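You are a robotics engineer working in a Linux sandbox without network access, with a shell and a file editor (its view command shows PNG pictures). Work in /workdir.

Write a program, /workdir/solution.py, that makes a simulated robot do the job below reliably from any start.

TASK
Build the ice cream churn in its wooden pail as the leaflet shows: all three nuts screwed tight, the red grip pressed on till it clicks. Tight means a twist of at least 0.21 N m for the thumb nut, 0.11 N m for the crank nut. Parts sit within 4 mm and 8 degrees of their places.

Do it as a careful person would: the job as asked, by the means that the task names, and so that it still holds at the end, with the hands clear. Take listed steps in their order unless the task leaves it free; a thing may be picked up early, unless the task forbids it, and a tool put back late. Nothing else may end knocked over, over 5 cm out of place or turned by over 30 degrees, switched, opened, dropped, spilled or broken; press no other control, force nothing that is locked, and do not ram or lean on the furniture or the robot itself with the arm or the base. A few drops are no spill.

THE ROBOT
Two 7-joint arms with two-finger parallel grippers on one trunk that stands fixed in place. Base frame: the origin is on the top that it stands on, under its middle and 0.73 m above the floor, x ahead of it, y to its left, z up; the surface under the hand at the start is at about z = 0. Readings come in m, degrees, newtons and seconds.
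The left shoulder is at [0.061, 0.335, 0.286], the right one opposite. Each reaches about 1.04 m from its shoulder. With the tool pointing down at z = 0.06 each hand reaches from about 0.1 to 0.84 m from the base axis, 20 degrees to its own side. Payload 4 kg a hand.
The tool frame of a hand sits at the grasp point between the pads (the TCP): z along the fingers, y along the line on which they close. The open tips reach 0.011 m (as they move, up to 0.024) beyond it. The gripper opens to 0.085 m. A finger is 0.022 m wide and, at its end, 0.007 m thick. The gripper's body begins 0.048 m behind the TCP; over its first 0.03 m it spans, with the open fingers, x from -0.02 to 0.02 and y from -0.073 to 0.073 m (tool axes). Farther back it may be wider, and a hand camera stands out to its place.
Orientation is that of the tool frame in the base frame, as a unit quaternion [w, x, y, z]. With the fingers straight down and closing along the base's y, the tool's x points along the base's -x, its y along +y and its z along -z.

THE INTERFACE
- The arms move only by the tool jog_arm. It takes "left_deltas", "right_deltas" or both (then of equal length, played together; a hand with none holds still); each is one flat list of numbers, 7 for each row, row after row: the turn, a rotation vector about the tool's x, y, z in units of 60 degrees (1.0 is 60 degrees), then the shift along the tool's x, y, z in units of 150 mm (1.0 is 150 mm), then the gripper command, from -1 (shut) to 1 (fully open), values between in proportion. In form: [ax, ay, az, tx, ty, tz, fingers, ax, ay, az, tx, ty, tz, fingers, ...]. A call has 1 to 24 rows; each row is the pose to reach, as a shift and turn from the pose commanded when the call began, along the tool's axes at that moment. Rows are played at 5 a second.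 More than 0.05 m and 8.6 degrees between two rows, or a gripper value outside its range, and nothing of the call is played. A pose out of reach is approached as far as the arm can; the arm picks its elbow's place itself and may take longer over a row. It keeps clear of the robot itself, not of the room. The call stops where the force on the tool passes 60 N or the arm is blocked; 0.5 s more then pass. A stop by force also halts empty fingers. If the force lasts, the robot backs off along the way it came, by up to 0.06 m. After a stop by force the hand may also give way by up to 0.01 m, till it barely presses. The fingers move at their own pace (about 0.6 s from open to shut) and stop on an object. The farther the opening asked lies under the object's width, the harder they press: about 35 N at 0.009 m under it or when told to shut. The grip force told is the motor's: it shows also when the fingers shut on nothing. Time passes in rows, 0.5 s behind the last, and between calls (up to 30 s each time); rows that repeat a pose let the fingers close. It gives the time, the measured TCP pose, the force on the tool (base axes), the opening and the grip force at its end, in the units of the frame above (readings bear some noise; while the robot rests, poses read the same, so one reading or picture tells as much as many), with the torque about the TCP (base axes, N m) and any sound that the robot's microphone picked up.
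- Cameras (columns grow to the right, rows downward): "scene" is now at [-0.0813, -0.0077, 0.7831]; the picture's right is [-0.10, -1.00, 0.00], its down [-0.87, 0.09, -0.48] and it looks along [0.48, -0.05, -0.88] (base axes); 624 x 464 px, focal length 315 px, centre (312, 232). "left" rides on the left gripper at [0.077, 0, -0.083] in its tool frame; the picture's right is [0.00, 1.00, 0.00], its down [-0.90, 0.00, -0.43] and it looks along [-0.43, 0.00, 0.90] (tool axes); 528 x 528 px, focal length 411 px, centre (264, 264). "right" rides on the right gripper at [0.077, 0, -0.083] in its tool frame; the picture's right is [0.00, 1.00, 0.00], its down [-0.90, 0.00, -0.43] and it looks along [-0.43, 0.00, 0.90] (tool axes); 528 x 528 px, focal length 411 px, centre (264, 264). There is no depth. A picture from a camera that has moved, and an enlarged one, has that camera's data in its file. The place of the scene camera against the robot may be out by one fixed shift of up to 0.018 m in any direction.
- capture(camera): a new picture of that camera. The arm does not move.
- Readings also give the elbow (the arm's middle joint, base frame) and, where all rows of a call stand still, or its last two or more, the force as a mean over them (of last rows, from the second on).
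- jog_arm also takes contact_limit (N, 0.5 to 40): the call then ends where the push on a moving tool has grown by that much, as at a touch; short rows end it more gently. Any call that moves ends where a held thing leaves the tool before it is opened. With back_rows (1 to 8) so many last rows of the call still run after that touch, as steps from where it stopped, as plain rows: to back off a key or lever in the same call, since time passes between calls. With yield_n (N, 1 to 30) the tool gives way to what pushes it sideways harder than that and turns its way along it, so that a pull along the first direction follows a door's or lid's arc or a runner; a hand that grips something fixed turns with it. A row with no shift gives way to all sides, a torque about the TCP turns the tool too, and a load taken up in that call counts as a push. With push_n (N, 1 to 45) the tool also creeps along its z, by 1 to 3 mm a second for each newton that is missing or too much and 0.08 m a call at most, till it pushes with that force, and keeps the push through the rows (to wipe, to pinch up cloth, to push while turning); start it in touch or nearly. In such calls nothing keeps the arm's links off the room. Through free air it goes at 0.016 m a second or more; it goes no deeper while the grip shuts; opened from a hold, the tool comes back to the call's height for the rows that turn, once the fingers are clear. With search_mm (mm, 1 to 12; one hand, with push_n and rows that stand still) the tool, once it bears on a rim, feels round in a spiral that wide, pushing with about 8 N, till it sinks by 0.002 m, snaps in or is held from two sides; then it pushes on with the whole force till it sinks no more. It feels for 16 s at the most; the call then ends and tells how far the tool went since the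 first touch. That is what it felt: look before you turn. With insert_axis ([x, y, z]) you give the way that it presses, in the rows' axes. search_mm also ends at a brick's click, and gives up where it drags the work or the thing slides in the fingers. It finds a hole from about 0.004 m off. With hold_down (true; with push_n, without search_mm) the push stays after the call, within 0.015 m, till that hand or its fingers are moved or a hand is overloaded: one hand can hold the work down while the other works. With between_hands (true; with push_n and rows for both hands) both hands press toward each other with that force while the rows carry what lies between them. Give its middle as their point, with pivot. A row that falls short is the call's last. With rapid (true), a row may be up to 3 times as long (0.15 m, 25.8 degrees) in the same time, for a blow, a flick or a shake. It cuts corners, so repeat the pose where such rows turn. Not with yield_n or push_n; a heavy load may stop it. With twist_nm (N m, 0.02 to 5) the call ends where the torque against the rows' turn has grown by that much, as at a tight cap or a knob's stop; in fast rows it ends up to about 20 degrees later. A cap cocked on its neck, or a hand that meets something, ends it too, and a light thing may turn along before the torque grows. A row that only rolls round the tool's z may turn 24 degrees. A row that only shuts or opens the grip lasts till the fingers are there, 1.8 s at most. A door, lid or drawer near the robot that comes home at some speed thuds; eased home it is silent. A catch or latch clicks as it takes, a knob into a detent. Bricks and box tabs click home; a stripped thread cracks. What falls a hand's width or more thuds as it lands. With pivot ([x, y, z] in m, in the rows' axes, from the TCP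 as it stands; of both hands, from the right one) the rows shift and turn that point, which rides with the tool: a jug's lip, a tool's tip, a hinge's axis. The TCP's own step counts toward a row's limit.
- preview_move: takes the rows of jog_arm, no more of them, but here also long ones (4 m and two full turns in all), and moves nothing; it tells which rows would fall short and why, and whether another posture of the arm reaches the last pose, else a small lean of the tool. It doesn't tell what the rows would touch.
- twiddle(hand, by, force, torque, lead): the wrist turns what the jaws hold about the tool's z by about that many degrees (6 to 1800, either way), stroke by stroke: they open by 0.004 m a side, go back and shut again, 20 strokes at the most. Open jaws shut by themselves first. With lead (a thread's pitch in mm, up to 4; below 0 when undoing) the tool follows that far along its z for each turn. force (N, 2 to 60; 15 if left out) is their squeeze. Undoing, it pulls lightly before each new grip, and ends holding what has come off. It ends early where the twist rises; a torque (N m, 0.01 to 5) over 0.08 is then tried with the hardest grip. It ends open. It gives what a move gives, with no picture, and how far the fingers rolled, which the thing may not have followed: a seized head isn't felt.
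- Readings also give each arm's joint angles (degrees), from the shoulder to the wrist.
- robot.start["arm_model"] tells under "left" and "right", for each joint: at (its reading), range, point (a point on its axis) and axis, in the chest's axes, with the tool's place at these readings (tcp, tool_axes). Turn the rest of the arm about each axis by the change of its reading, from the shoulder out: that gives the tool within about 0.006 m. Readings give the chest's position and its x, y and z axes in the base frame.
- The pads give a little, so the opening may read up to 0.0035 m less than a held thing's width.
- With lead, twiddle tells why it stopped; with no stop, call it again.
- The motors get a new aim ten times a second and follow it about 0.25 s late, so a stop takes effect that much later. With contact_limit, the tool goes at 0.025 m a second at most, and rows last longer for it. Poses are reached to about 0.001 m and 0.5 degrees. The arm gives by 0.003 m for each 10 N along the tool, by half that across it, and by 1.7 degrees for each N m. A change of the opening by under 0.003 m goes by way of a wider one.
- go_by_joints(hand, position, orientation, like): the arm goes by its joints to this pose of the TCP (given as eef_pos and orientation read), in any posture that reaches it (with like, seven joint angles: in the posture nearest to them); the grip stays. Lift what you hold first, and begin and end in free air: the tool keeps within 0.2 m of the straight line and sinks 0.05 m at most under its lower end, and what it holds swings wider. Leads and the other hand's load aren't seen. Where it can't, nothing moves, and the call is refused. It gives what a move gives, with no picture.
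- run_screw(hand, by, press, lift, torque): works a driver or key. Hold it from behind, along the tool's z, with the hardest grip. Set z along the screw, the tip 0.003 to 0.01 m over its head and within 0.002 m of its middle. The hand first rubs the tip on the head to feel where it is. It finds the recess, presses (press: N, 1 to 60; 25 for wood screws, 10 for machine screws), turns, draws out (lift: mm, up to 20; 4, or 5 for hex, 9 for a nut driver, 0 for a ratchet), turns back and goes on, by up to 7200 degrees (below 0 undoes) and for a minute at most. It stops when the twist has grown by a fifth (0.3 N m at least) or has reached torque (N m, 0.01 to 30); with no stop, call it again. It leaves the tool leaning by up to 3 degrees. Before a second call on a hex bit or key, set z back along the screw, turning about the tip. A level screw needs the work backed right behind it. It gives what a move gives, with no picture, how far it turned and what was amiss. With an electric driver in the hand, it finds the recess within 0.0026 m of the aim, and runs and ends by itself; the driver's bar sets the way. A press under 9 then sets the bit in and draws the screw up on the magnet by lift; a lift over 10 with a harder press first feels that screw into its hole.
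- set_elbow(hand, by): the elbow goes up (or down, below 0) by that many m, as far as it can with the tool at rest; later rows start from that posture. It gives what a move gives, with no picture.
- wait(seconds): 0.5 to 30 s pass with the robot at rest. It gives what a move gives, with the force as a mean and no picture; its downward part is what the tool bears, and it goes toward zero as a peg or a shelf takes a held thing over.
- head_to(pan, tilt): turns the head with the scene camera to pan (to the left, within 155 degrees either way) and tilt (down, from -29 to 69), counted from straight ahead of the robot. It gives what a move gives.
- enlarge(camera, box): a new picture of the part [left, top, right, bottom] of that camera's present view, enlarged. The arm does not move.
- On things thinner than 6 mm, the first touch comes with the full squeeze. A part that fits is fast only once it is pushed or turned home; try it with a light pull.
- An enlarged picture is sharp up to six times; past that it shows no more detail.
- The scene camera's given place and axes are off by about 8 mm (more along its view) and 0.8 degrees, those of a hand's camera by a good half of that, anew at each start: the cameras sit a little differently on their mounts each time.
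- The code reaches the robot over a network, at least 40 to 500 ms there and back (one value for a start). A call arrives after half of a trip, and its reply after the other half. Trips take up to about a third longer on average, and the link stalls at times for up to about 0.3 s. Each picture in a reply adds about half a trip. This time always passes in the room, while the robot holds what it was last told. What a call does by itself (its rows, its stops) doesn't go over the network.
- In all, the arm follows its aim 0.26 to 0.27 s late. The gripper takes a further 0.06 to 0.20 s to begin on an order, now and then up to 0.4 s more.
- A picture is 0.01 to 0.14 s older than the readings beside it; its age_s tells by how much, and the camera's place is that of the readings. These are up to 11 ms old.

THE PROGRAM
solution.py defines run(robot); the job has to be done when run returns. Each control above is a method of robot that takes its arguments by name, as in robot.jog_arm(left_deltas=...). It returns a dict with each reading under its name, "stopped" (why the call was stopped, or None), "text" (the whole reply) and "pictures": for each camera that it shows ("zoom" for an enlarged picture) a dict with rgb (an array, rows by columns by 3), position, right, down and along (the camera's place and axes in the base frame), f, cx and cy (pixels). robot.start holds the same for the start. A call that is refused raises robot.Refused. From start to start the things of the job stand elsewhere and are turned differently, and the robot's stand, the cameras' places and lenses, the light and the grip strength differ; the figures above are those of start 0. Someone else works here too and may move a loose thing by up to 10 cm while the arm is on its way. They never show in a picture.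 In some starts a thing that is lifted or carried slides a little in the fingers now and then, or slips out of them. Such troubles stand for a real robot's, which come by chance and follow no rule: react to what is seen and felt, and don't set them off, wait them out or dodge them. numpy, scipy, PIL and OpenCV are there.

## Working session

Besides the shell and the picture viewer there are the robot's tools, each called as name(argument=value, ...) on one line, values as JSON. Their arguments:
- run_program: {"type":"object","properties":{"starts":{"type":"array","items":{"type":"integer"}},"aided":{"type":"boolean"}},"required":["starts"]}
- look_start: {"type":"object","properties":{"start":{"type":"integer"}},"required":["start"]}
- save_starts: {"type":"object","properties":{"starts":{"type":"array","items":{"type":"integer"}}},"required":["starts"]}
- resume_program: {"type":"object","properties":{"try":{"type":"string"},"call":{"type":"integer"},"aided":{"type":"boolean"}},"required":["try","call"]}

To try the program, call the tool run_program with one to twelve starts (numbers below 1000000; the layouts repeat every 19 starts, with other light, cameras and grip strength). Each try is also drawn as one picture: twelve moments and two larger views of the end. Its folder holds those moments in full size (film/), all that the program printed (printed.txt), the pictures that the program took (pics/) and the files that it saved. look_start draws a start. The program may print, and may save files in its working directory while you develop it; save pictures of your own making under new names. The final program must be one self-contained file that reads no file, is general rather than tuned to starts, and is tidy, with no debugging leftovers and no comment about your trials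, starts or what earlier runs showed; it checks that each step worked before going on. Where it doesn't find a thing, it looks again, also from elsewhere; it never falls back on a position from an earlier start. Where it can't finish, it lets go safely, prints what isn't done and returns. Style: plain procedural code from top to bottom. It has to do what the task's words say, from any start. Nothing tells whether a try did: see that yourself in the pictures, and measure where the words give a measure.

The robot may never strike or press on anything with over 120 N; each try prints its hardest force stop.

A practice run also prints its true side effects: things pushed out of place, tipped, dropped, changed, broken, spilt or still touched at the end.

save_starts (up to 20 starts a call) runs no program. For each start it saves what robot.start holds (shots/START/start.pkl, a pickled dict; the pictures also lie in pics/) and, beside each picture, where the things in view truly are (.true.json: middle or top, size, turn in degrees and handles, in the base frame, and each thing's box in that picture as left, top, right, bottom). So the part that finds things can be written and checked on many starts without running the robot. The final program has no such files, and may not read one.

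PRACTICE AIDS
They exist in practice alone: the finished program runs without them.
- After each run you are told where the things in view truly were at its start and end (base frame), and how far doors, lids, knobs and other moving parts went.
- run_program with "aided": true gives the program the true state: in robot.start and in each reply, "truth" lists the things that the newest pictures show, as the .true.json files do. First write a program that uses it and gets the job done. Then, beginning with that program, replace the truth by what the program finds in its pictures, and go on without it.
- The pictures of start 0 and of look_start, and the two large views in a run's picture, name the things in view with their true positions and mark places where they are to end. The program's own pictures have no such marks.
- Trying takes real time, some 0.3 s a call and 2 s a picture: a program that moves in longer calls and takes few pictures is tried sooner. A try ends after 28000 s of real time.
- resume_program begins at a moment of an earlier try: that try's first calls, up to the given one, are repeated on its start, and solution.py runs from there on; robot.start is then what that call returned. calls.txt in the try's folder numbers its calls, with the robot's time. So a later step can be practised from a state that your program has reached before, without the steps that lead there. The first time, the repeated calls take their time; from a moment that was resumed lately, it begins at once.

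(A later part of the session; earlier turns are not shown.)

```bash
cd /workdir; cat src/f_move.py src/g_search.py
```

```text
# ---------------------------------------------------------------- keeping clear of things


def skin_of(solids, spacing=0.004):
    """Points along all edges of the solids, with further rings up the round ones."""
    whole = [dict(s, show="tbsh" if s.get("bore") else "tbs") for s in solids if s["z1"] > s["z0"]]
    rings = [dict(s, z1=z, show="t") for s in whole if s["kind"] == "drum" for z in np.arange(s["z0"], s["z1"], 0.012)[1:]]
    return edges_of(whole + rings, np.array([9.0, 0, 0]), spacing)[0]


def new_thing(kind, T, state="loose", solids=None):
    skin = skin_of(solids, 0.1) if solids else skin_of(SHAPES[kind])
    solids = solids or SHAPES[kind]
    middle = (skin.min(0) + skin.max(0)) / 2
    return dict(kind=kind, T=T, state=state, on=None, solids=solids, skin=skin, middle=middle,
                size=norm(skin - middle).max())


def set_pose(thing, T):
    """Gives the thing a new pose, and takes along all that sits on it."""
    for rider in world["things"]:
        if rider["on"] is thing:
            set_pose(rider, T @ inverse(thing["T"]) @ rider["T"])
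    thing["T"] = T


def things(kind=None, state=None):
    return [t for t in world["things"] if kind in (None, t["kind"]) and state in (None, t["state"])]


def middle_of(thing):
    return apply(thing["T"], thing["middle"])


def standing(*but):
    """All things that stand in a known place, but for those named."""
    return [t for t in world["things"] if t["state"] not in ("held", "lost") and not any(t is b for b in but)]


def hand_shape(gap):
    key = round(gap, 3)
    if key not in rig.setdefault("shapes", {}):
        solids = hand_solids(key)
        rig["shapes"][key] = solids, np.vstack([skin_of(solids[:4], 0.005), skin_of(solids[4:], 0.014)])
    return rig["shapes"][key]


def room_of(solids, skin, T, others, limit):
    """How far a shape at T stays from the other things, up to limit."""
    points = apply(T, skin)
    low, high = points.min(0) - limit, points.max(0) + limit
    room, near = limit, [np.zeros((0, 3))]
    for thing in others:
        middle = middle_of(thing)
        if norm(np.clip(middle, low, high) - middle) < thing["size"]:
            close = points[norm(points - middle) < thing["size"] + limit]
            if len(close):
                room = min(room, distance_to(thing["solids"], apply(inverse(thing["T"]), close)).min())
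                near.append(apply(thing["T"], thing["skin"]))
    near = np.vstack(near)
    near = near[((near > low) & (near < high)).all(1)]
    return min(room, distance_to(solids, apply(inverse(T), near)).min()) if len(near) else room


def hand_room(T, gap, others, limit=0.02):
    solids, skin = hand_shape(gap)
    return min(room_of(solids, skin, T, others, limit), apply(T, skin)[:, 2].min() + 0.004)


def balls_of(hand, q):
    """Balls (x, y, z, radius) that cover the arm with its hand."""
    grip = apply(forward(hand, q)[0], [(0, 0, -0.02), (0.02, 0, -0.09), (0.02, 0, -0.16)])
    return np.vstack([arm_balls(hand, q), np.c_[grip, (0.06, 0.085, 0.075)]])


def between(a, b):
    return (norm(a[:, None, :3] - b[:, :3]) - a[:, 3:] - b[:, 3]).min()


def arm_room(hand, q, gap):
    """How far the arm and its hand stay from the robot's fixed parts and each other, and the arm from all things."""
    balls, T = arm_balls(hand, q), forward(hand, q)[0]
    skin = apply(T, hand_shape(gap)[1][::3])
    skin = np.c_[skin, np.zeros(len(skin))]
    whole = np.vstack([balls, skin])
    rooms = [between(whole, POLE), between(skin, balls[:7]), distance_to(column_of(hand), skin).min(),
             (distance_to(TRUNK + column_of(other(hand)), whole) - whole[:, 3]).min(), balls[2:, 2].min() - 0.06]
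    rooms += [(distance_to(t["solids"], apply(inverse(t["T"]), balls[2:, :3])) - balls[2:, 3]).min()
              for t in standing() if t["size"] > 0.06]
    return min(rooms)


def posture_for(hand, poses, gap):
    """The easiest swivel of the elbow with which the arm takes all these poses, and its cost; or None."""
    for swivel in (0, -25, 25, -50, 50):
        qs = [joints_for(hand, T, swivel) for T in poses]
        if any(q is None for q in qs):
            return None
        slack = min(joint_room(hand, q) for q in qs)
        if slack > 4 and np.ptp(qs, axis=0)[:6].max() < 90 and np.ptp(qs, axis=0)[6] < 200:
            room = min(arm_room(hand, q, gap) for q in qs)
            if room > 0.012:
                return swivel, abs(swivel) / 20 + max(0, 20 - slack) / 6 + max(0, 0.05 - room) * 60
    return None


# ---------------------------------------------------------------- going from place to place

FOLDED = (0.19, 0.44)


def rooms_at(hand, q):
    """The tool's place at these joint angles, and how far arm, hand and load then stay from all else."""
    held, others, T = rig["held"][hand], standing(), forward(hand, q)[0]
    gap, far_arm = max(gap_of(hand), rig["gap"][hand]), balls_of(other(hand), reading(other(hand), "joint angles"))
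    rooms = [arm_room(hand, q, gap) + 0.008, hand_room(T, gap, others), between(balls_of(hand, q), far_arm) + 0.008]
    if held:
        at = T @ held["in_hand"]
        load = apply(at, held["skin"][::3])
        rooms += [room_of(held["solids"], held["skin"], at, others, 0.02), load[:, 2].min(),
                  distance_to(TRUNK + column_of("left") + column_of("right"), load).min()]
    return T[:3, 3], np.array(rooms)


def sweep_is_clear(hand, a, b, ends):
    """Whether all stays clear while the joints run evenly from a to b. Near a tight end less room will do."""
    count = 2 + int(np.abs(b - a)[:6].max() / 2.5 + abs(b - a)[6] / 10)
    for k in sorted(range(1, count + 1), key=lambda k: -(k & -k)):
        place, rooms = rooms_at(hand, a + (b - a) * k / count)
        least = np.min([tight - 0.002 + 0.1 * norm(place - end) for end, tight in ends], axis=0)
        if (rooms < np.minimum(least, 0.015)).any():
            return False
    return True


def folded_pose(hand, direction, radius=FOLDED[0], height=FOLDED[1], roll=0.0):
    x, y, _ = rig["arm"][hand]["shoulder"]
    T = pose((x, y, height), direction) @ pose((radius, 0, 0))
    return T @ pose(yaw=180 + roll) @ POINTING_DOWN


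def ways_off(hand, q):
    """Postures that lead away from q: straight up, then drawn in, then at random with growing strides."""
    T, dice = forward(hand, q)[0], rig["dice"]
    for height in (0.06, 0.14, 0.24):
        yield joints_for(hand, raised(T, height))
    for radius in (0.3, FOLDED[0]):
        yield joints_for(hand, folded_pose(hand, bearing(T[:3, 3] - rig["arm"][hand]["shoulder"]), radius))
    for stride in np.linspace(0.2, 1, 150):
        spread = stride * np.array([0.15, 0.15, 0.08, 0.4, 0.4, 1.0])
        yield joints_for(hand, raised(shifted(twist(np.r_[0, 0, 0, dice.normal(0, spread[3:])]) @ shifted(T, -T[:3, 3]),
                                              T[:3, 3] + dice.normal(0, spread[:3])), 0.15 * stride))


def route_to(hand, T, swivel=0, patience=5):
    """Joint angles to pass through on a clear way to T, found by growing a tree of postures from each end."""
    here, goal = reading(hand, "joint angles"), joints_for(hand, T, swivel)
    if goal is None:
        return None
    ends, trees = [rooms_at(hand, here), rooms_at(hand, goal)], ([[here]], [[goal]])
    if sweep_is_clear(hand, here, goal, ends):
        return [here, goal]

    def join(tree, q):
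        nearest = sorted(tree, key=lambda way: np.abs(way[-1] - q)[:6].max() + 20 * len(way))[:4]
        return next((way for way in nearest if sweep_is_clear(hand, way[-1], q, ends)), None)

    for pair in itertools.islice(zip(ways_off(hand, here), ways_off(hand, goal)), patience):
        for side, q in enumerate(pair):
            branch = q is not None and joint_room(hand, q) > 4 and join(trees[side], q)
            if branch:
                trees[side].append(branch + [q])
                rest = join(trees[1 - side], q)
                if rest:
                    return (branch + [q] + rest[::-1])[::1 - 2 * side]
    return None


def travel(hand, T, swivel=0):
    """Takes the hand through free air to T and leaves the arm in its usual posture."""
    stops = route_to(hand, T, swivel, 150)
    if stops is None:
        raise Trouble(f"no clear way for the {hand} hand")
    for a, b in zip(stops, stops[1:]):
        for q in np.linspace(a, b, 2 + int(np.abs(b - a)[:6].max() / 75))[1:]:
            rig["aim"][hand] = P = forward(hand, q)[0]
            x, y, z, w = Rotation.from_matrix(P[:3, :3]).as_quat()
            reply = call("go_by_joints", hand=hand, position=P[:3, 3].tolist(), orientation=[w, x, y, z], like=q.tolist())
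            if np.abs(reading(hand, "joint angles") - q).max() > 8: say("leg", hand, q.round(), reading(hand, "joint angles").round())  #DBG
            if reply["stopped"]:
                raise Trouble(f"the {hand} arm was stopped on its way: {reply['stopped']}")
# ---------------------------------------------------------------- finding things in pictures
# Colours are (hue, its tolerance, least and most saturation, least and most brightness) against the table's grey.

CELL = 0.0015
WOOD, GREEN, BRASS = (29, 8, 0.25, 1, 0.85, 9), (137, 11, 0.15, 1, 0.25, 9), (58, 22, 0.12, 1, 0.55, 9)
COLOURS = {
    "pail": (29, 8, 0.25, 1, 0.3, 9), "holder": WOOD, "rack": WOOD, "bridge": GREEN, "crank": GREEN, "thumb nut": BRASS, "bush": BRASS,
    "slat": (21, 7, 0.45, 1, 0.3, 9), "pack": (215, 14, 0.25, 1, 0.25, 9), "mould": (93, 14, 0.3, 1, 0.2, 9),
    "grip": (0, 12, 0.3, 1, 0.25, 9), "crank nut": (0, 180, 0, 0.3, 0, 0.68), "can": (0, 180, 0, 0.16, 0.25, 9),
    "lid": (0, 180, 0, 0.16, 1, 9), "dasher": (0, 180, 0, 0.16, 0.8, 9), "table": (0, 180, 0, 0.1, 0.35, 9)}
SYMMETRY = {"pail": 180, "pack": 180, "dasher": 180, "holder": 180, "slat": 180, "bridge": 180, "rack": 180, "crank": 360}
PARTS = {"pail": 1, "pack": 6, "can": 1, "dasher": 1, "slat": 2, "lid": 1, "bridge": 1, "thumb nut": 2, "bush": 1,
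         "crank": 1, "crank nut": 1, "grip": 1}
HOLDER_SLOTS = (pose((0, -0.02, 0.008)), pose((0, 0.02, 0.008)))
COUNTS = dict(PARTS, holder=1, rack=1, mould=6)


def learn_grey(views, places):
    """Takes the usual colour at these places on the table as the camera's grey."""
    seen = [sample(view["rgb"], project(view, places[unhidden(view, places, ())])[0]) for view in views]
    rig["grey"][views[0]["camera"]] = np.median(np.vstack(seen), axis=0)


def colour_mask(view, kind):
    if "hsv" not in view["cache"]:
        balanced = cv2.GaussianBlur(view["rgb"].astype(np.float32), (0, 0), 0.6) / rig["grey"][view["camera"]]
        view["cache"]["hsv"] = cv2.cvtColor(balanced.astype(np.float32), cv2.COLOR_RGB2HSV)
    h, s, v = cv2.split(view["cache"]["hsv"])
    hue, tolerance, s0, s1, v0, v1 = COLOURS[kind]
    mask = (np.abs(wrap(h - hue)) <= tolerance) & (s >= s0) & (s <= s1) & (v >= v0) & (v <= v1)
    if COLOURS[kind] is BRASS:
        mask |= (view["rgb"][..., :2] > 240).all(-1) & (v > 1.15)
    return mask.astype(np.float32)


def open_mask(view, others=()):
    """1 where the picture shows the room; 0 at its border, on the fingers and on these things."""
    mask = np.pad(np.ones(np.array(view["rgb"].shape[:2]) - 8, np.float32), 4)
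    for solids, T, margin in [(*finger, 12) for finger in view["fingers"]] + [(t["solids"], t["T"], 2) for t in others]:
        for solid in solids:
            pixels, depth = project(view, apply(T, corners_of(solid)))
            if (depth > 0.01).any():
                outline = cv2.convexHull(np.clip(pixels[depth > 0.01], -2e4, 2e4).astype(np.int32))
                cv2.polylines(cv2.fillConvexPoly(mask, outline, 0), [outline], True, 0, margin)
    return mask


def laid_flat(views, area, height, layer_of):
    """The mean over the views of a layer made from each, as if all they show lay at this height."""
    low, high = area
    size = tuple(np.ceil((high - low) / CELL).astype(int))
    total, count = 0.0, np.full(size[::-1] + (1,), 1e-3, np.float32)
    for view in views:
        K = np.array([[view["f"], 0, view["centre"][0]], [0, view["f"], view["centre"][1]], [0, 0, 1]])
        H = K @ inverse(view["pose"])[:3] @ [[CELL, 0, low[0]], [0, CELL, low[1]], [0, 0, height], [0, 0, 1]]

        def flat(image):
            return cv2.warpPerspective(image, H, size, flags=cv2.WARP_INVERSE_MAP | cv2.INTER_LINEAR)

        weight = flat(view["open"])[..., None]
        total = total + weight * layer_of(view, flat, (view["pose"][2, 3] - height) / view["f"])
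        count += weight
    return total / count


def edge_layer(view, flat, pixel_size):
    """The direction of the edges as a doubled angle, near length 1 where they are clear."""
    image = flat(smooth(view, 0.6 * CELL / pixel_size)[0])
    gx, gy = cv2.Sobel(image, -1, 1, 0, scale=1 / 8), cv2.Sobel(image, -1, 0, 1, scale=1 / 8)
    xx, yy, xy = (cv2.transform(product, np.ones((1, 3))) for product in (gx * gx, gy * gy, gx * gy))
    return np.dstack([yy - xx, -2 * xy]) / (xx + yy + 0.025 ** 2)[..., None]


@functools.cache
def inner_points(kind):
    """Points well inside the shape."""
    skin = skin_of(SHAPES[kind], 0.02)
    points = np.random.default_rng(0).uniform(skin.min(0), skin.max(0), (20000, 3))
    return points[distance_to(SHAPES[kind], points) < -0.0012][:300]


def candidates(kind, rest, views, area, cache, count):
    """The poses at which the colour and the edges seen from above fit the kind best."""
    solids, low = SHAPES[kind], area[0]
    inner = apply(rest, inner_points(kind))
    level = np.median(inner[:, 2])
    inner = inner[np.argsort(np.abs(inner[:, 2] - level))[:40], :2]
    colour = laid_flat(views, area, level, lambda view, flat, _: flat(colour_mask(view, kind))[..., None])[..., 0]
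    eye = apply(inverse(rest), 9 * UP)
    points, tangents = edges_of(solids, eye, 0.002)
    keep = ~hidden_by(solids, points + 0.0005 * eye / 9, eye, 0.0002)
    points, tangents = apply(rest, points), tangents @ rest[:3, :3].T
    keep &= np.abs(tangents[:, 2]) < 0.5
    points, tangents = (a[keep][::1 + keep.sum() // 90] for a in (points, tangents))
    heights = np.round(points[:, 2] / 0.004) * 0.004
    yaws = np.arange(0, SYMMETRY.get(kind, 1), np.clip(np.degrees(0.004 / norm(points[:, :2]).max()), 2.5, 10))
    turns = [about("z", yaw)[:2, :2] for yaw in yaws]
    ring = np.vstack([inner @ R.T for R in turns] + [-inner]) / CELL
    kernel = np.histogram2d(ring[:, 1], ring[:, 0], 181, [[-90.5, 90.5]] * 2)[0].astype(np.float32)
    likely = cv2.filter2D(colour, -1, kernel / kernel.sum(), borderType=cv2.BORDER_CONSTANT)[::2, ::2]
    cells = np.argwhere(likely > max(0.45 * likely.max(), 0.03))[:, ::-1] * 2
    if not len(cells):
        return []

    def gather(layer, offsets):
        at = np.clip(cells[:, None] + np.round(offsets / CELL).astype(int), 0, np.array(colour.shape[::-1]) - 1)
        return layer[at[..., 1], at[..., 0]]

    scores = np.zeros((len(yaws), len(cells)))
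    for height in np.unique(heights):
        if height not in cache:
            cache[height] = cv2.GaussianBlur(laid_flat(views, area, height, edge_layer), (0, 0), 0.8)
        for k, R in enumerate(turns):
            along = tangents[heights == height, :2] @ R.T
            doubled = np.c_[along[:, 0] ** 2 - along[:, 1] ** 2, 2 * along[:, 0] * along[:, 1]]
            scores[k] += np.einsum("cpk,pk->c", gather(cache[height], points[heights == height, :2] @ R.T), doubled)
    scores = scores / len(points) * [gather(colour, inner @ R.T).mean(1) for R in turns]
    best, found = scores.max(0), []
    while len(found) < count and best.max() > 0.03:
        k = best.argmax()
        found.append((best[k], pose((*(low + cells[k] * CELL), 0), yaws[scores[:, k].argmax()]) @ rest))
        best[norm(cells - cells[k]) * CELL < 0.02] = 0
    return found


def colour_share(kind, points, views, blockers):
    """The share of the points that have the kind's colour, and in how many views a point is seen."""
    shares = []
    for view in views:
        seen = points[unhidden(view, points, blockers)]
        shares += list(sample(colour_mask(view, kind), project(view, seen)[0])) if len(seen) else []
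    return (float(np.mean(shares)) if shares else 0.0), len(shares) / len(points)


def best_turn(kind, solids, views, T, blockers):
    """T turned about its own z to where the pictures have the colour and the edges of these solids of the kind."""
    yaws, scores = np.arange(0, SYMMETRY[kind], 3), []
    inner = inner_points(kind)[distance_to(solids, inner_points(kind)) < 0]
    for yaw in yaws:
        turned, hits = T @ pose(yaw=yaw), [np.zeros(20)]
        for view in views:
            points, tangents = visible_edges(view, solids, turned, blockers, 0.005)
            if len(points):
                miss, scale, weight = edge_misses(view, turned, points, tangents, 0.004)[0].T
                hits.append(weight * np.exp(-(miss / scale) ** 2 / 2))
        scores.append(np.concatenate(hits).mean() * (0.1 + colour_share(kind, apply(turned, inner), views, blockers)[0]))
    TEST['turns'] = np.c_[yaws, scores]  #DBG
    return T @ pose(yaw=yaws[np.argmax(scores)])


def overlaps(kind, T, others):
    body = apply(T, inner_points(kind))
    return any((distance_to(t["solids"], apply(inverse(t["T"]), body)) < 0).mean() > 0.15 for t in others)


def free_on_table(kind, T):
    """The ways in which a thing at T can be off while it stays on the table, in its own axes."""
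    upright = np.abs(T[2, :3]) > 0.7
    return (*np.where(upright, 0, 0.02), *np.where(upright & [True, True, kind in SYMMETRY], 0.5, 0))


def find(kinds, views, centre, radius):
    """Adds to the known things those of these kinds that the views show on the work table near the centre."""
    area, cache, proposals = np.array([centre[:2] - radius, centre[:2] + radius]), {}, []
    blockers = blockers_but()
    for view in views:
        view["open"] = open_mask(view, [t for t in standing() if t["kind"] != "wall"])
    for kind in kinds:
        if len(things(kind)) == COUNTS[kind]:
            continue
        for _, T in candidates(kind, np.eye(4), views, area, cache, COUNTS[kind] + 2):
            if overlaps(kind, T, standing()):
                continue
            if kind == "pail":
                T = fit(views, PAIL[:3], T, (0.02, 0.02, 0, 0, 0, 0), (0.005, 0.003), blockers, 0.005)[0]
                T = best_turn(kind, PAIL[3:], views, T, blockers + [(PAIL[:1], T)])
            T, support = fit(views, SHAPES[kind], T, free_on_table(kind, T), (0.005, 0.003, 0.002), blockers, 0.003)
            colour, seen = colour_share(kind, apply(T, inner_points(kind)[:80]), views, blockers)
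            if kind == "holder":
                slats = np.vstack([apply(T @ slot, inner_points("slat")[:40]) for slot in HOLDER_SLOTS])
                colour = colour_share("slat", slats, views, blockers + [(SHAPES[kind], T)])[0]
            around = lattice(T[:3, 3], 0.05 + norm(inner_points(kind)[:, :2]).max(), 0.02, 0)
            table = colour_share("table", around, views, blockers + [(SHAPES[kind], T)])[0]
            TEST.setdefault('props', []).append((kind, T, _, support, colour, seen, table))  #DBG
            neighbour = kind in ("rack", "mould")
            if support > (0.62 if neighbour else 0.77) and seen > (0.3 if neighbour else 0.9) and colour > (0.4 if neighbour else 0.5) and table > 0.5:
                proposals.append((support, kind, T))
    for _, kind, T in sorted(proposals, key=lambda p: -p[0]):
        if len(things(kind)) < COUNTS[kind] and not overlaps(kind, T, standing()):
            world["things"].append(new_thing(kind, T, "loose" if kind in PARTS else "fixed"))


def find_all(views, centre, radius):
    small = ("crank", "thumb nut", "bush", "crank nut", "grip")
    for kinds in (("pail", "can", "lid", "bridge"), ("pack", "dasher", "holder", "rack", "mould"), small):
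        find(kinds, views, centre, radius)
    for holder in things("holder") if not things("slat") else ():
        world["things"] += [dict(new_thing("slat", holder["T"] @ slot), on=holder) for slot in HOLDER_SLOTS]
```

```bash
cd /workdir; cat src/h_survey.py src/i_plan.py
```

```text
# ---------------------------------------------------------------- looking over the table


def lattice(centre, radius, step, height=0.015):
    line = np.arange(-radius, radius + step, step)
    offsets = np.array([(x, y, 0) for x in line for y in line if np.hypot(x, y) <= radius])
    return offsets + (centre[0], centre[1], height)


def blockers_but(*but):
    """What may hide a thing: the other things and the robot's fixed parts."""
    robot = TRUNK + column_of("left") + column_of("right")
    others = standing(*but) + [t for t in things(state="held") if not any(t is b for b in but)]
    return [(t["solids"], t["T"]) for t in others] + [(robot, np.eye(4))]


def in_sight(view, cells, blockers=()):
    return unhidden(view, cells, blockers) & (norm(cells - view["pose"][:3, 3]) < 0.72)


def go_and_look(hand, cells, need, centre, radius, height=0.33, roll=None):
    """Takes a picture that shows many of the needed cells, from a pose over the centre with the wrist at this roll."""
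    dice, here, options = rig["dice"], reading(hand, "joint angles"), []
    for _ in range(400 if roll is None else 1500):
        place = pose((*centre[:2], height + 0.07 * dice.random()), 360 * dice.random()) @ pose((radius * dice.random() ** 0.5, 0, 0))
        T = pose(place[:3, 3], 360 * dice.random(), dice.uniform(-10, 35)) @ POINTING_DOWN
        q = joints_for(hand, T)
        if q is not None and joint_room(hand, q) > 12 and (roll is None or abs(q[6] - roll) < 20):
            options.append((T, q, 1 / (1 + np.abs(q - here).max() / 400)))
    options.sort(key=lambda o: -o[2] * need @ in_sight(eye_of(hand, o[0]), cells))
    far_arm = balls_of(other(hand), reading(other(hand), "joint angles"))
    options = [(T, q, ease) for T, q, ease in options[:80]
               if min(arm_room(hand, q, FULL_GAP), between(balls_of(hand, q), far_arm)) > 0.04][:12]
    options.sort(key=lambda o: -o[2] * need @ in_sight(eye_of(hand, o[0]), cells, blockers_but()))
    for T, _, _ in options:
        if hand_room(T, FULL_GAP, standing(), 0.04) >= 0.04 and route_to(hand, T, 0):
            travel(hand, T)
            return take(hand)
    raise Trouble(f"the {hand} hand has no place to look from")


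def cover(hand, centre, radius, reach, count, views=(), rolls=None):
    """New pictures of the table round the centre, most of all where the given views show little of it."""
    cells, new = lattice(centre, radius, radius / 12), []
    blockers = blockers_but()
    free = np.min([distance_to(solids, apply(inverse(T), cells)) for solids, T in blockers], axis=0) > 0.005
    cells = cells[free & (cells[:, 0] > -0.08)]
    times = sum((in_sight(view, cells, blockers) for view in views), np.zeros(len(cells)))
    for roll in rolls or [None] * count:
        new.append(go_and_look(hand, cells, 0.35 ** times, centre, reach, roll=roll))
        times += in_sight(new[-1], cells, blockers)
    return new


def round_of_rolls(hand, *rolls):
    """The rolls, beginning on the side where the wrist is now."""
    return rolls if reading(hand, "joint angles")[6] < 0 else rolls[::-1]


def matched_rays(views):
    """Pairs of views with the rays, in each camera's own axes, to spots that both show."""
    sift, pairs = cv2.SIFT_create(2500, contrastThreshold=0.02), []
    for view in views:
        if "spots" not in view["cache"]:
            grey = cv2.normalize(cv2.cvtColor(view["rgb"], cv2.COLOR_RGB2GRAY), None, 0, 255, cv2.NORM_MINMAX)
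            spots, marks = sift.detectAndCompute(grey, open_mask(view).astype(np.uint8))
            pixels = np.array([spot.pt for spot in spots]).reshape(-1, 2) - 0.25
            view["cache"]["spots"] = rays_of(dict(view, pose=np.eye(4)), pixels), marks
    for a, b in itertools.combinations([view for view in views if len(view["cache"]["spots"][0]) > 10], 2):
        (rays_a, marks_a), (rays_b, marks_b) = a["cache"]["spots"], b["cache"]["spots"]
        good = [(m.queryIdx, m.trainIdx) for m, n in cv2.BFMatcher().knnMatch(marks_a, marks_b, 2)
                if m.distance < 0.75 * n.distance]
        if len(good) >= 5:
            pairs.append((a, b, rays_a[np.array(good)[:, 0]], rays_b[np.array(good)[:, 1]]))
    return pairs


def set_mount(hand, mount, views):
    rig["mount"][hand] = mount
    for view in views:
        view["pose"] = view["given"] @ rig["mount"][view["camera"]]


def calibrate_on_spots(hand, views):
    """Finds how the hand's camera sits on its mount, so that rays to the same spot meet. Returns the spots."""
    pairs = matched_rays(views)

    def meet(x):
        out = []
        for a, b, rays_a, rays_b in pairs:
            A, B = (view["given"] @ twist(x) if view["camera"] == hand else view["pose"] for view in (a, b))
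            u, v, step = rays_a @ A[:3, :3].T, rays_b @ B[:3, :3].T, B[:3, 3] - A[:3, 3]
            across = np.cross(u, v)
            depth = (np.cross(step, v) * across).sum(1) / norm(across) ** 2
            out.append(np.c_[across @ step / norm(across), norm(across), depth, A[:3, 3] + u * depth[:, None]])
        return np.vstack(out)

    x, usual = np.zeros(6), np.array([0.005] * 3 + [0.008] * 3)
    for bound in (0.025, 0.005, 0.002, 0.001):
        miss, angle, depth, _, _, z = meet(x).T if pairs else np.zeros((6, 0))
        keep = (np.abs(miss) < bound) & (angle > 0.1) & (depth > 0.1) & (z > -0.05) & (z < 0.3)
        if keep.sum() < 20:
            return np.zeros((0, 3))
        x = least_squares(lambda y: np.r_[meet(y)[keep, 0] / bound * 4, y / usual], x, loss="cauchy", x_scale=usual).x
    set_mount(hand, twist(x), views)
    say("mount", hand, (x[:3] * 1e3).round(2), np.degrees(x[3:]).round(3), keep.sum(), np.median(abs(miss[keep])).round(5))  #DBG
    return meet(x)[keep, 3:]


def calibrate_on_things(hand, views):
    """Settles the camera's mount together with the places of the things, on their edges in all the views."""
    marks = [t for t in standing() if t["kind"] in PARTS and t["kind"] not in ("pack", "slat")]
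    spread = np.array([0.003] * 3 + [0.005] * 3 + [0.003, 0.003, 0.02] * len(marks))
    seen = [(k, view, *visible_edges(view, t["solids"], t["T"], blockers_but(t), 0.003))
            for k, t in enumerate(marks) for view in views]
    seen, moved = [entry for entry in seen if len(entry[2]) >= 10], np.zeros(len(spread))
    for reach in (0.004, 0.003, 0.002, 0.002, 0.001, 0.001, 0.001) if seen else ():
        slopes, misses = [], []
        for k, view, points, tangents in seen:
            T = marks[k]["T"]
            miss, across = edge_misses(view, T, points, tangents, reach)
            rows = np.zeros((len(points), len(spread)))
            rows[:, :6] = -slopes_in(view["pose"], apply(T, points), across)
            rows[:, 6 + 3 * k:9 + 3 * k] = slopes_in(pose(T[:3, 3]), apply(T, points), across)[:, [0, 1, 5]]
            slopes.append(rows)
            misses.append(miss)
        change, support = robust_step(np.vstack(slopes), np.vstack(misses), spread, moved)
        moved += change
        set_mount(hand, rig["mount"][hand] @ twist(change[:6]), views)
        for thing, (dx, dy, turn) in zip(marks, change[6:].reshape(-1, 3)):
            place = thing["T"][:3, 3]
            thing["T"] = pose(place + (dx, dy, 0), np.degrees(turn)) @ shifted(thing["T"], -place)
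    say("mount change", hand, (moved[:3] * 1e3).round(2), np.degrees(moved[3:6]).round(3), len(seen), round(support, 2))  #DBG


def find_leaflets(spots):
    """Leaflets are flat sheets of spots that lean back by 30 degrees; the wall is close behind them."""
    found, spots = [], spots[spots[:, 2] > 0.02]
    for thing in standing():
        spots = spots[distance_to(thing["solids"], apply(inverse(thing["T"]), spots)) > 0.012]
    spots = spots[np.unique(np.round(spots / 0.008), axis=0, return_index=True)[1]]
    while len(spots) > 25:
        best = np.zeros(len(spots), bool), 0
        for yaw in np.arange(-100, 100, 0.5):
            depth = spots @ about("z", yaw)[:, 0] - spots[:, 2] * np.tan(np.radians(30))
            counts, bounds = np.histogram(depth, np.arange(0, 2, 0.003))
            on = np.abs(depth - bounds[np.argmax(counts[1:] + counts[:-1]) + 1]) < 0.004
            best = max(best, (on, yaw), key=lambda b: b[0].sum())
        on, yaw = best
        local = spots @ about("z", yaw)
        along = np.sort(local[on, 1])
        along = max(np.split(along, np.flatnonzero(np.diff(along) > 0.04) + 1), key=len)
        if len(along) < 25 or np.ptp(along) < 0.06 or np.ptp(local[on, 2]) < 0.08:
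            break
        foot = np.median(local[on, 0] - local[on, 2] * np.tan(np.radians(30)))
        T = pose(yaw=yaw) @ pose((foot, (along[0] + along[-1]) / 2, 0))
        sheet = [box(5, 0, 10, 1000 * (np.ptp(along) + 2 * np.clip(0.405 - np.ptp(along), 0, 0.025)), 0, 300)]
        found += [new_thing("leaflet", T @ pose(pitch=30), "fixed", sheet),
                  new_thing("wall", T, "fixed", [box(415, 0, 500, 3000 if not found else 400, -100, 1500)])]
        spots = spots[distance_to(sheet, apply(inverse(T @ pose(pitch=30)), spots)) > 0.02]
        say("leaflet", T[:2, 3], yaw, np.ptp(along).round(3), len(along))  #DBG
    return found


def make_way(hand, postures):
    """Folds the other arm away, unless it is well clear of this one in all these postures."""
    idle, busy = other(hand), np.vstack([balls_of(hand, q) for q in postures])
    now = between(balls_of(idle, reading(idle, "joint angles")), busy)
    if now > 0.13:
        return
    options, side = [], 1 if idle == "left" else -1
    for direction, radius in itertools.product(range(-60, 21 if idle == "left" else 141, 20), (FOLDED[0], 0.32)):
        T = folded_pose(idle, side * direction, radius)
        q = joints_for(idle, T)
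        room = min(between(balls_of(idle, q), busy), 0.16) - (abs(direction) / 90 + 8 * (radius - FOLDED[0])) * 0.012
        if room > now and min(hand_room(T, FULL_GAP, standing(), 0.03), arm_room(idle, q, FULL_GAP)) >= 0.03:
            options.append((room, T))
    for _, T in sorted(options, key=lambda o: -o[0])[:6]:
        if route_to(idle, T, 0):
            return travel(idle, T)


def withdraw(hand):
    """Lifts the hand clear of the work and folds the arm up over its own foot."""
    rise(hand, 0.36 - tool(hand)[2, 3])
    travel(hand, folded_pose(hand, bearing(tool(hand)[:3, 3] - rig["arm"][hand]["shoulder"])))


def rise(hand, height):
    """Moves the hand straight up by that much, or as far as the arm goes."""
    T = aim_of(hand)
    for h in np.arange(height, 0.005, -0.02):
        q = joints_for(hand, raised(T, h))
        if q is not None and joint_room(hand, q) > 2:
            return jog(hand, [raised(T, h)])


def look_closely(hand, points):
    """Three pictures of the points, with the wrist rolled far each way."""
    return [go_and_look(hand, points, np.ones(len(points)), points.mean(0), 0.22, 0.26, roll)
            for roll in round_of_rolls(hand, -110, 0, 110)]


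def survey():
    """Calibrates the right hand's camera and finds the parts and what stands near them."""
    hand = "right"
    head = camera_pose(rig["robot"].start["pictures"]["scene"])
    centre = (head[:3, 3] - head[:3, 2] * head[2, 3] / head[2, 2] + tool(hand)[:3, 3]) / 2
    rise(hand, 0.36 - tool(hand)[2, 3])
    withdraw("left")
    views = cover(hand, centre, 0.36, 0.13, 5, rolls=round_of_rolls(hand, -130, -65, 0, 65, 130))
    learn_grey(views, lattice(centre, 0.3, 0.03))
    for radius in (0.45, 0.6, 0.8):
        calibrate_on_spots(hand, views)
        find(["pail"], views, centre, radius)
        if things("pail"):
            break
        views += cover(hand, centre, radius, 0.13, 4, views)
    else:
        raise Trouble("the pail was not found")
    pail = things("pail")[0]
    centre = pail["T"][:3, 3]
    views += look_closely(hand, apply(pail["T"], pail["skin"][::20]))
    views += cover(hand, centre, 0.52, 0.3, 6, views)
    learn_grey(views, lattice(centre, 0.4, 0.03))
    spots = calibrate_on_spots(hand, views)
    find_all(views, centre, 0.56)
    calibrate_on_things(hand, views)
    world["things"] += find_leaflets(spots)
    world["views"] = views
    rig["calibrated"] = {hand}
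    for _ in range(4):
        if not missing_parts():
            return
        make_way(hand, [joints_for(hand, folded_pose(hand, 60, 0.55))])
        views += cover(hand, centre, 0.6, 0.42, 3, views)
        find_all(views, centre, 0.64)
    if missing_parts():
        raise Trouble("not found: " + ", ".join(missing_parts()))


def missing_parts():
    return [kind for kind in PARTS if len(things(kind)) < PARTS[kind]]


# ---------------------------------------------------------------- choosing how to move a part

# Where the fingertips hold a part (x, y, z), its width there (all mm), the yaw of the hand, and a cost.
HOLDS = {
    "pack": [(0, 0, 73, 22, 0, 0), (0, 0, 73, 45.5, 90, 1.5)],
    "can": [(0, 47.4, 94, 3.8, 0, 0)],
    "dasher": [(0, 0, 135, 13.7, 0, 0)],
    "slat": [(2.5, 0, 80, 5, 0, 0), (2.5, 0, 85, 5, 0, 1.5)],
    "lid": [(0, 0, 19.5, 29.4, 0, 0)],
    "bridge": [(0, 0, 2.5, 38, 0, 0), (36, 0, 2.5, 38, 0, 0.7), (70, 0, 2.5, 38, 0, 2)],
    "thumb nut": [(0, 0, 5, 29.6, 0, 0)],
    "bush": [(0, 0, 13.7, 30, 0, 0), (0, 0, 9, 30, 0, 1)],
    "crank": [(0, 0, 3, 25.8, 0, 0), (32, 0, 2, 17.5, 0, 1.5), (0, 0, 10.5, 27.8, 90, 3)],
    "crank nut": [(0, 0, 5, 28, 0, 0)],
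    "grip": [(0, 0, 21, 24.3, 0, 0), (0, 0, 28, 24.3, 0, 1)],
}
# For each kind: the part that it goes on, its seats there, the height of its foot when seated, the heights over that
# at which it meets the first and the last rim, and how far over the seat it may be let go.
Seat = collections.namedtuple("Seat", "base places height first last drop")
SEATS = {
    "pack": Seat("pail", [pose(yaw=a) @ pose((0.0648, 0, 0), 90) for a in range(30, 360, 60)], 0.012, 0.095, 0.014, 0.02),
    "can": Seat("pail", [pose()], 0.012, 0.095, 0.014, 0.004),
    "dasher": Seat("can", [pose()], 0.016, 0.104, 0.01, 0.0),
    "slat": Seat("dasher", [pose((0.0317, 0, 0)), pose((-0.0317, 0, 0))], 0.02, 0.1, 0.0125, 0.012),
    "lid": Seat("dasher", [pose()], 0.112, 0.09, 0.008, 0.006),
    "bridge": Seat("pail", [pose()], 0.15, 0.052, 0.012, 0.003),
    "thumb nut": Seat("pail", [pose((0.101, 0, 0)), pose((-0.101, 0, 0))], 0.1723, 0.0067, 0.0057, 0.0),
    "bush": Seat("dasher", [pose()], 0.1525, 0.0495, 0.0125, 0.009),
    "crank": Seat("dasher", [pose()], 0.1715, 0.0305, 0.012, 0.002),
    "crank nut": Seat("dasher", [pose()], 0.1935, 0.0085, 0.007, 0.0),
    "grip": Seat("crank", [pose((0.062, 0, 0))], 0.1805, 0.0375, 0.008, 0.0),
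}
CENTRED_BY = {"lid": "can", "bush": "bridge"}


def key_of(T):
    return (np.round(T[:3], 4) + 0.0).tobytes()


def turns_of(kind):
    """The yaws by which a part can be turned and still be held, or seated, in the same way."""
    return range(0, 360, 15 if kind == "dasher" else SYMMETRY.get(kind, 15))


@functools.cache
def grasps_of(kind):
    """Poses of the tool in the part's frame as it comes and once it holds, the width held, openings, and a cost.

    The fingers may come askew to a part with flat sides, and turn it as they close.
    """
    grasps, part = {}, [new_thing(kind, np.eye(4))]
    skews = (0, -15, 15, -30, 30) if kind in ("pack", "crank") else (0,)
    for hold, flip, pitch, skew in itertools.product(HOLDS[kind], (0, 180), range(-60, 76, 15), skews):
        x, y, tip, width, yaw, cost = hold
        tips, width = np.array([x, y, max(tip, 1.5 + 11 * abs(np.sin(np.radians(pitch))))]) / 1e3, width / 1e3
        A, G = (pose(tips, yaw + flip + s, pitch) @ POINTING_DOWN @ pose((0, 0, -reach_of_tips(width))) for s in (skew, 0))
        gaps = [min(width + more + abs(skew) * 0.0006, FULL_GAP) for more in (0.024, 0.014)]
        if room_of(*hand_shape(gaps[1]), A, part, 0.01) > 0.001:
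            for turn in (pose(yaw=spin) for spin in turns_of(kind)):
                grasps[key_of(turn @ A)] = turn @ A, turn @ G, width, gaps, cost + abs(pitch) / 12 + abs(skew) / 6
    return list(grasps.values())


def height_to_clear(thing, T, within):
    """How far the thing at T must rise to be well over all that stands near it."""
    skin, tallest = apply(T, thing["skin"]), 0.0
    low, high = skin.min(0) - within, skin.max(0) + within
    for neighbour in standing(thing):
        points = apply(neighbour["T"], neighbour["skin"])
        near = ((points > low) & (points < high))[:, :2].all(1)
        if near.any() and neighbour["kind"] in SHAPES:
            tallest = max(tallest, points[near, 2].max())
    return tallest + 0.02 - skin[:, 2].min()


def reach_cost(hand, T):
    q = joints_for(hand, T)
    return np.inf if q is None or joint_room(hand, q * [0, 0, 0, 1, 0, 0, 0]) < 4 else abs(q[6]) / 150


def station(hand, T, gap, others, tops, least, drop=0.0):
    """How the hand can come straight down to T, or to at most drop over it; None if it cannot.

    It starts from as near to the higher of the tops as the arm allows.
    """
    stop = next((h for h in np.arange(0, drop + 1e-6, 0.001) if hand_room(raised(T, h), gap, others, 0.004) >= least), None)
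    if stop is None:
        return None
    height, tightest = stop + 0.004, 0.012
    while height < max(tops):
        room = hand_room(raised(T, height), gap, others)
        if room < least:
            return None
        height, tightest = height + max(room, 0.005), min(tightest, room)
    for top in np.linspace(max(tops), tops[0], 1 + int(np.ceil((max(tops) - tops[0]) / 0.03))):
        posture = posture_for(hand, [raised(T, h) for h in np.linspace(stop, top, 4)], gap)
        if posture:
            return dict(gap=gap, top=top, stop=stop, swivel=posture[0],
                        cost=posture[1] + (0.012 - tightest) * 200 + stop * 60 + (max(tops) - top) * 40)
    return None


def pick_station(hand, part, T, gaps):
    tops = 0.05, max(0.08, height_to_clear(part, part["T"], 0.06))
    for gap in gaps:
        found = station(hand, T, gap, standing(part), tops, 0.003)
        if found:
            eye = eye_of(hand, raised(T, found["top"]))
            seen = unhidden(eye, apply(part["T"], part["skin"][::5]), blockers_but(part))
            return dict(found, cost=found["cost"] + (gaps[0] - gap) * 100 + 6 * (1 - seen.mean()) ** 2)
    return None


def place_station(hand, part, goal, G, width, depth, drop):
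    """The station for a part held at G that has to sink by depth from where it can first touch."""
    tops = depth + 0.02, max(0.05, height_to_clear(part, goal, 0.15))
    return station(hand, goal @ G, width + (0.005 if width < 0.01 else 0.008), standing(part), tops, 0.001, drop)


def plan_move(parts, goals, depth, drop):
    """The easiest way to take one of the parts to one of the goals, which come with costs; or None."""
    reach, stations, options = {}, {}, []

    def quick(hand, T):
        key = hand, key_of(T)
        if key not in reach:
            reach[key] = reach_cost(hand, T)
        return reach[key]

    for hand in HANDS:
        bias = 0 if hand == "right" else 2 if hand in rig["calibrated"] else 5
        for grasp in grasps_of(parts[0]["kind"]):
            A, G, _, _, cost = grasp
            ends = [(more + quick(hand, raised(goal @ G, drop / 2)), goal) for goal, more in goals]
            for part in parts:
                begin = bias + cost + quick(hand, part["T"] @ A)
                options += [(begin + end, hand, part, grasp, goal) for end, goal in ends if begin + end < np.inf]
    best = None
    for bound, hand, part, (A, G, width, gaps, _), goal in sorted(options, key=lambda option: option[0]):
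        if best and bound >= best["cost"] - 0.3:
            break
        start, end = (hand, "pick", key_of(part["T"] @ A)), (hand, "place", key_of(goal @ G))
        if start not in stations and stations.get(end, True):
            stations[start] = pick_station(hand, part, part["T"] @ A, gaps)
        if end not in stations and stations.get(start):
            stations[end] = place_station(hand, part, goal, G, width, depth, drop)
        if stations.get(start) and stations.get(end):
            cost = bound + stations[start]["cost"] + stations[end]["cost"]
            if not best or cost < best["cost"]:
                best = dict(cost=cost, hand=hand, part=part, approach=A, grasp=G, width=width, goal=goal, depth=depth,
                            drop=drop, pick=stations[start], place=stations[end])
    return best


def base_of(kind):
    return things(SEATS[kind].base, "placed")[0]


def free_seats(kind):
    """The seats of this kind that are still empty, the one nearest to the right arm's foot first."""
    base = base_of(kind)["T"]
    seats = [pose((*base[:2, 3], SEATS[kind].height), yaw_of(base)) @ seat for seat in SEATS[kind].places]
    seats = [S for S in seats if all(norm(S[:2, 3] - t["T"][:2, 3]) > 0.025 for t in things(kind, "placed"))]
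    seats.sort(key=lambda S: norm(S[:2, 3] - rig["arm"]["right"]["shoulder"][:2]))
    return seats[::-1] if kind == "slat" else seats


def outward_at(place, hand="right"):
    return bearing(place - rig["arm"][hand]["shoulder"])


def plan_seating(kind, parts):
    seat = free_seats(kind)[0]
    goals = [(seat @ pose(yaw=turn), 0) for turn in ((0, 180) if kind == "crank" else turns_of(kind))]
    if kind == "dasher":
        goals = [(goal, abs(wrap(yaw_of(goal) - outward_at(seat[:3, 3]), 180)) / 45) for goal, _ in goals]
    return plan_move(parts, goals, SEATS[kind].first, SEATS[kind].drop)
```

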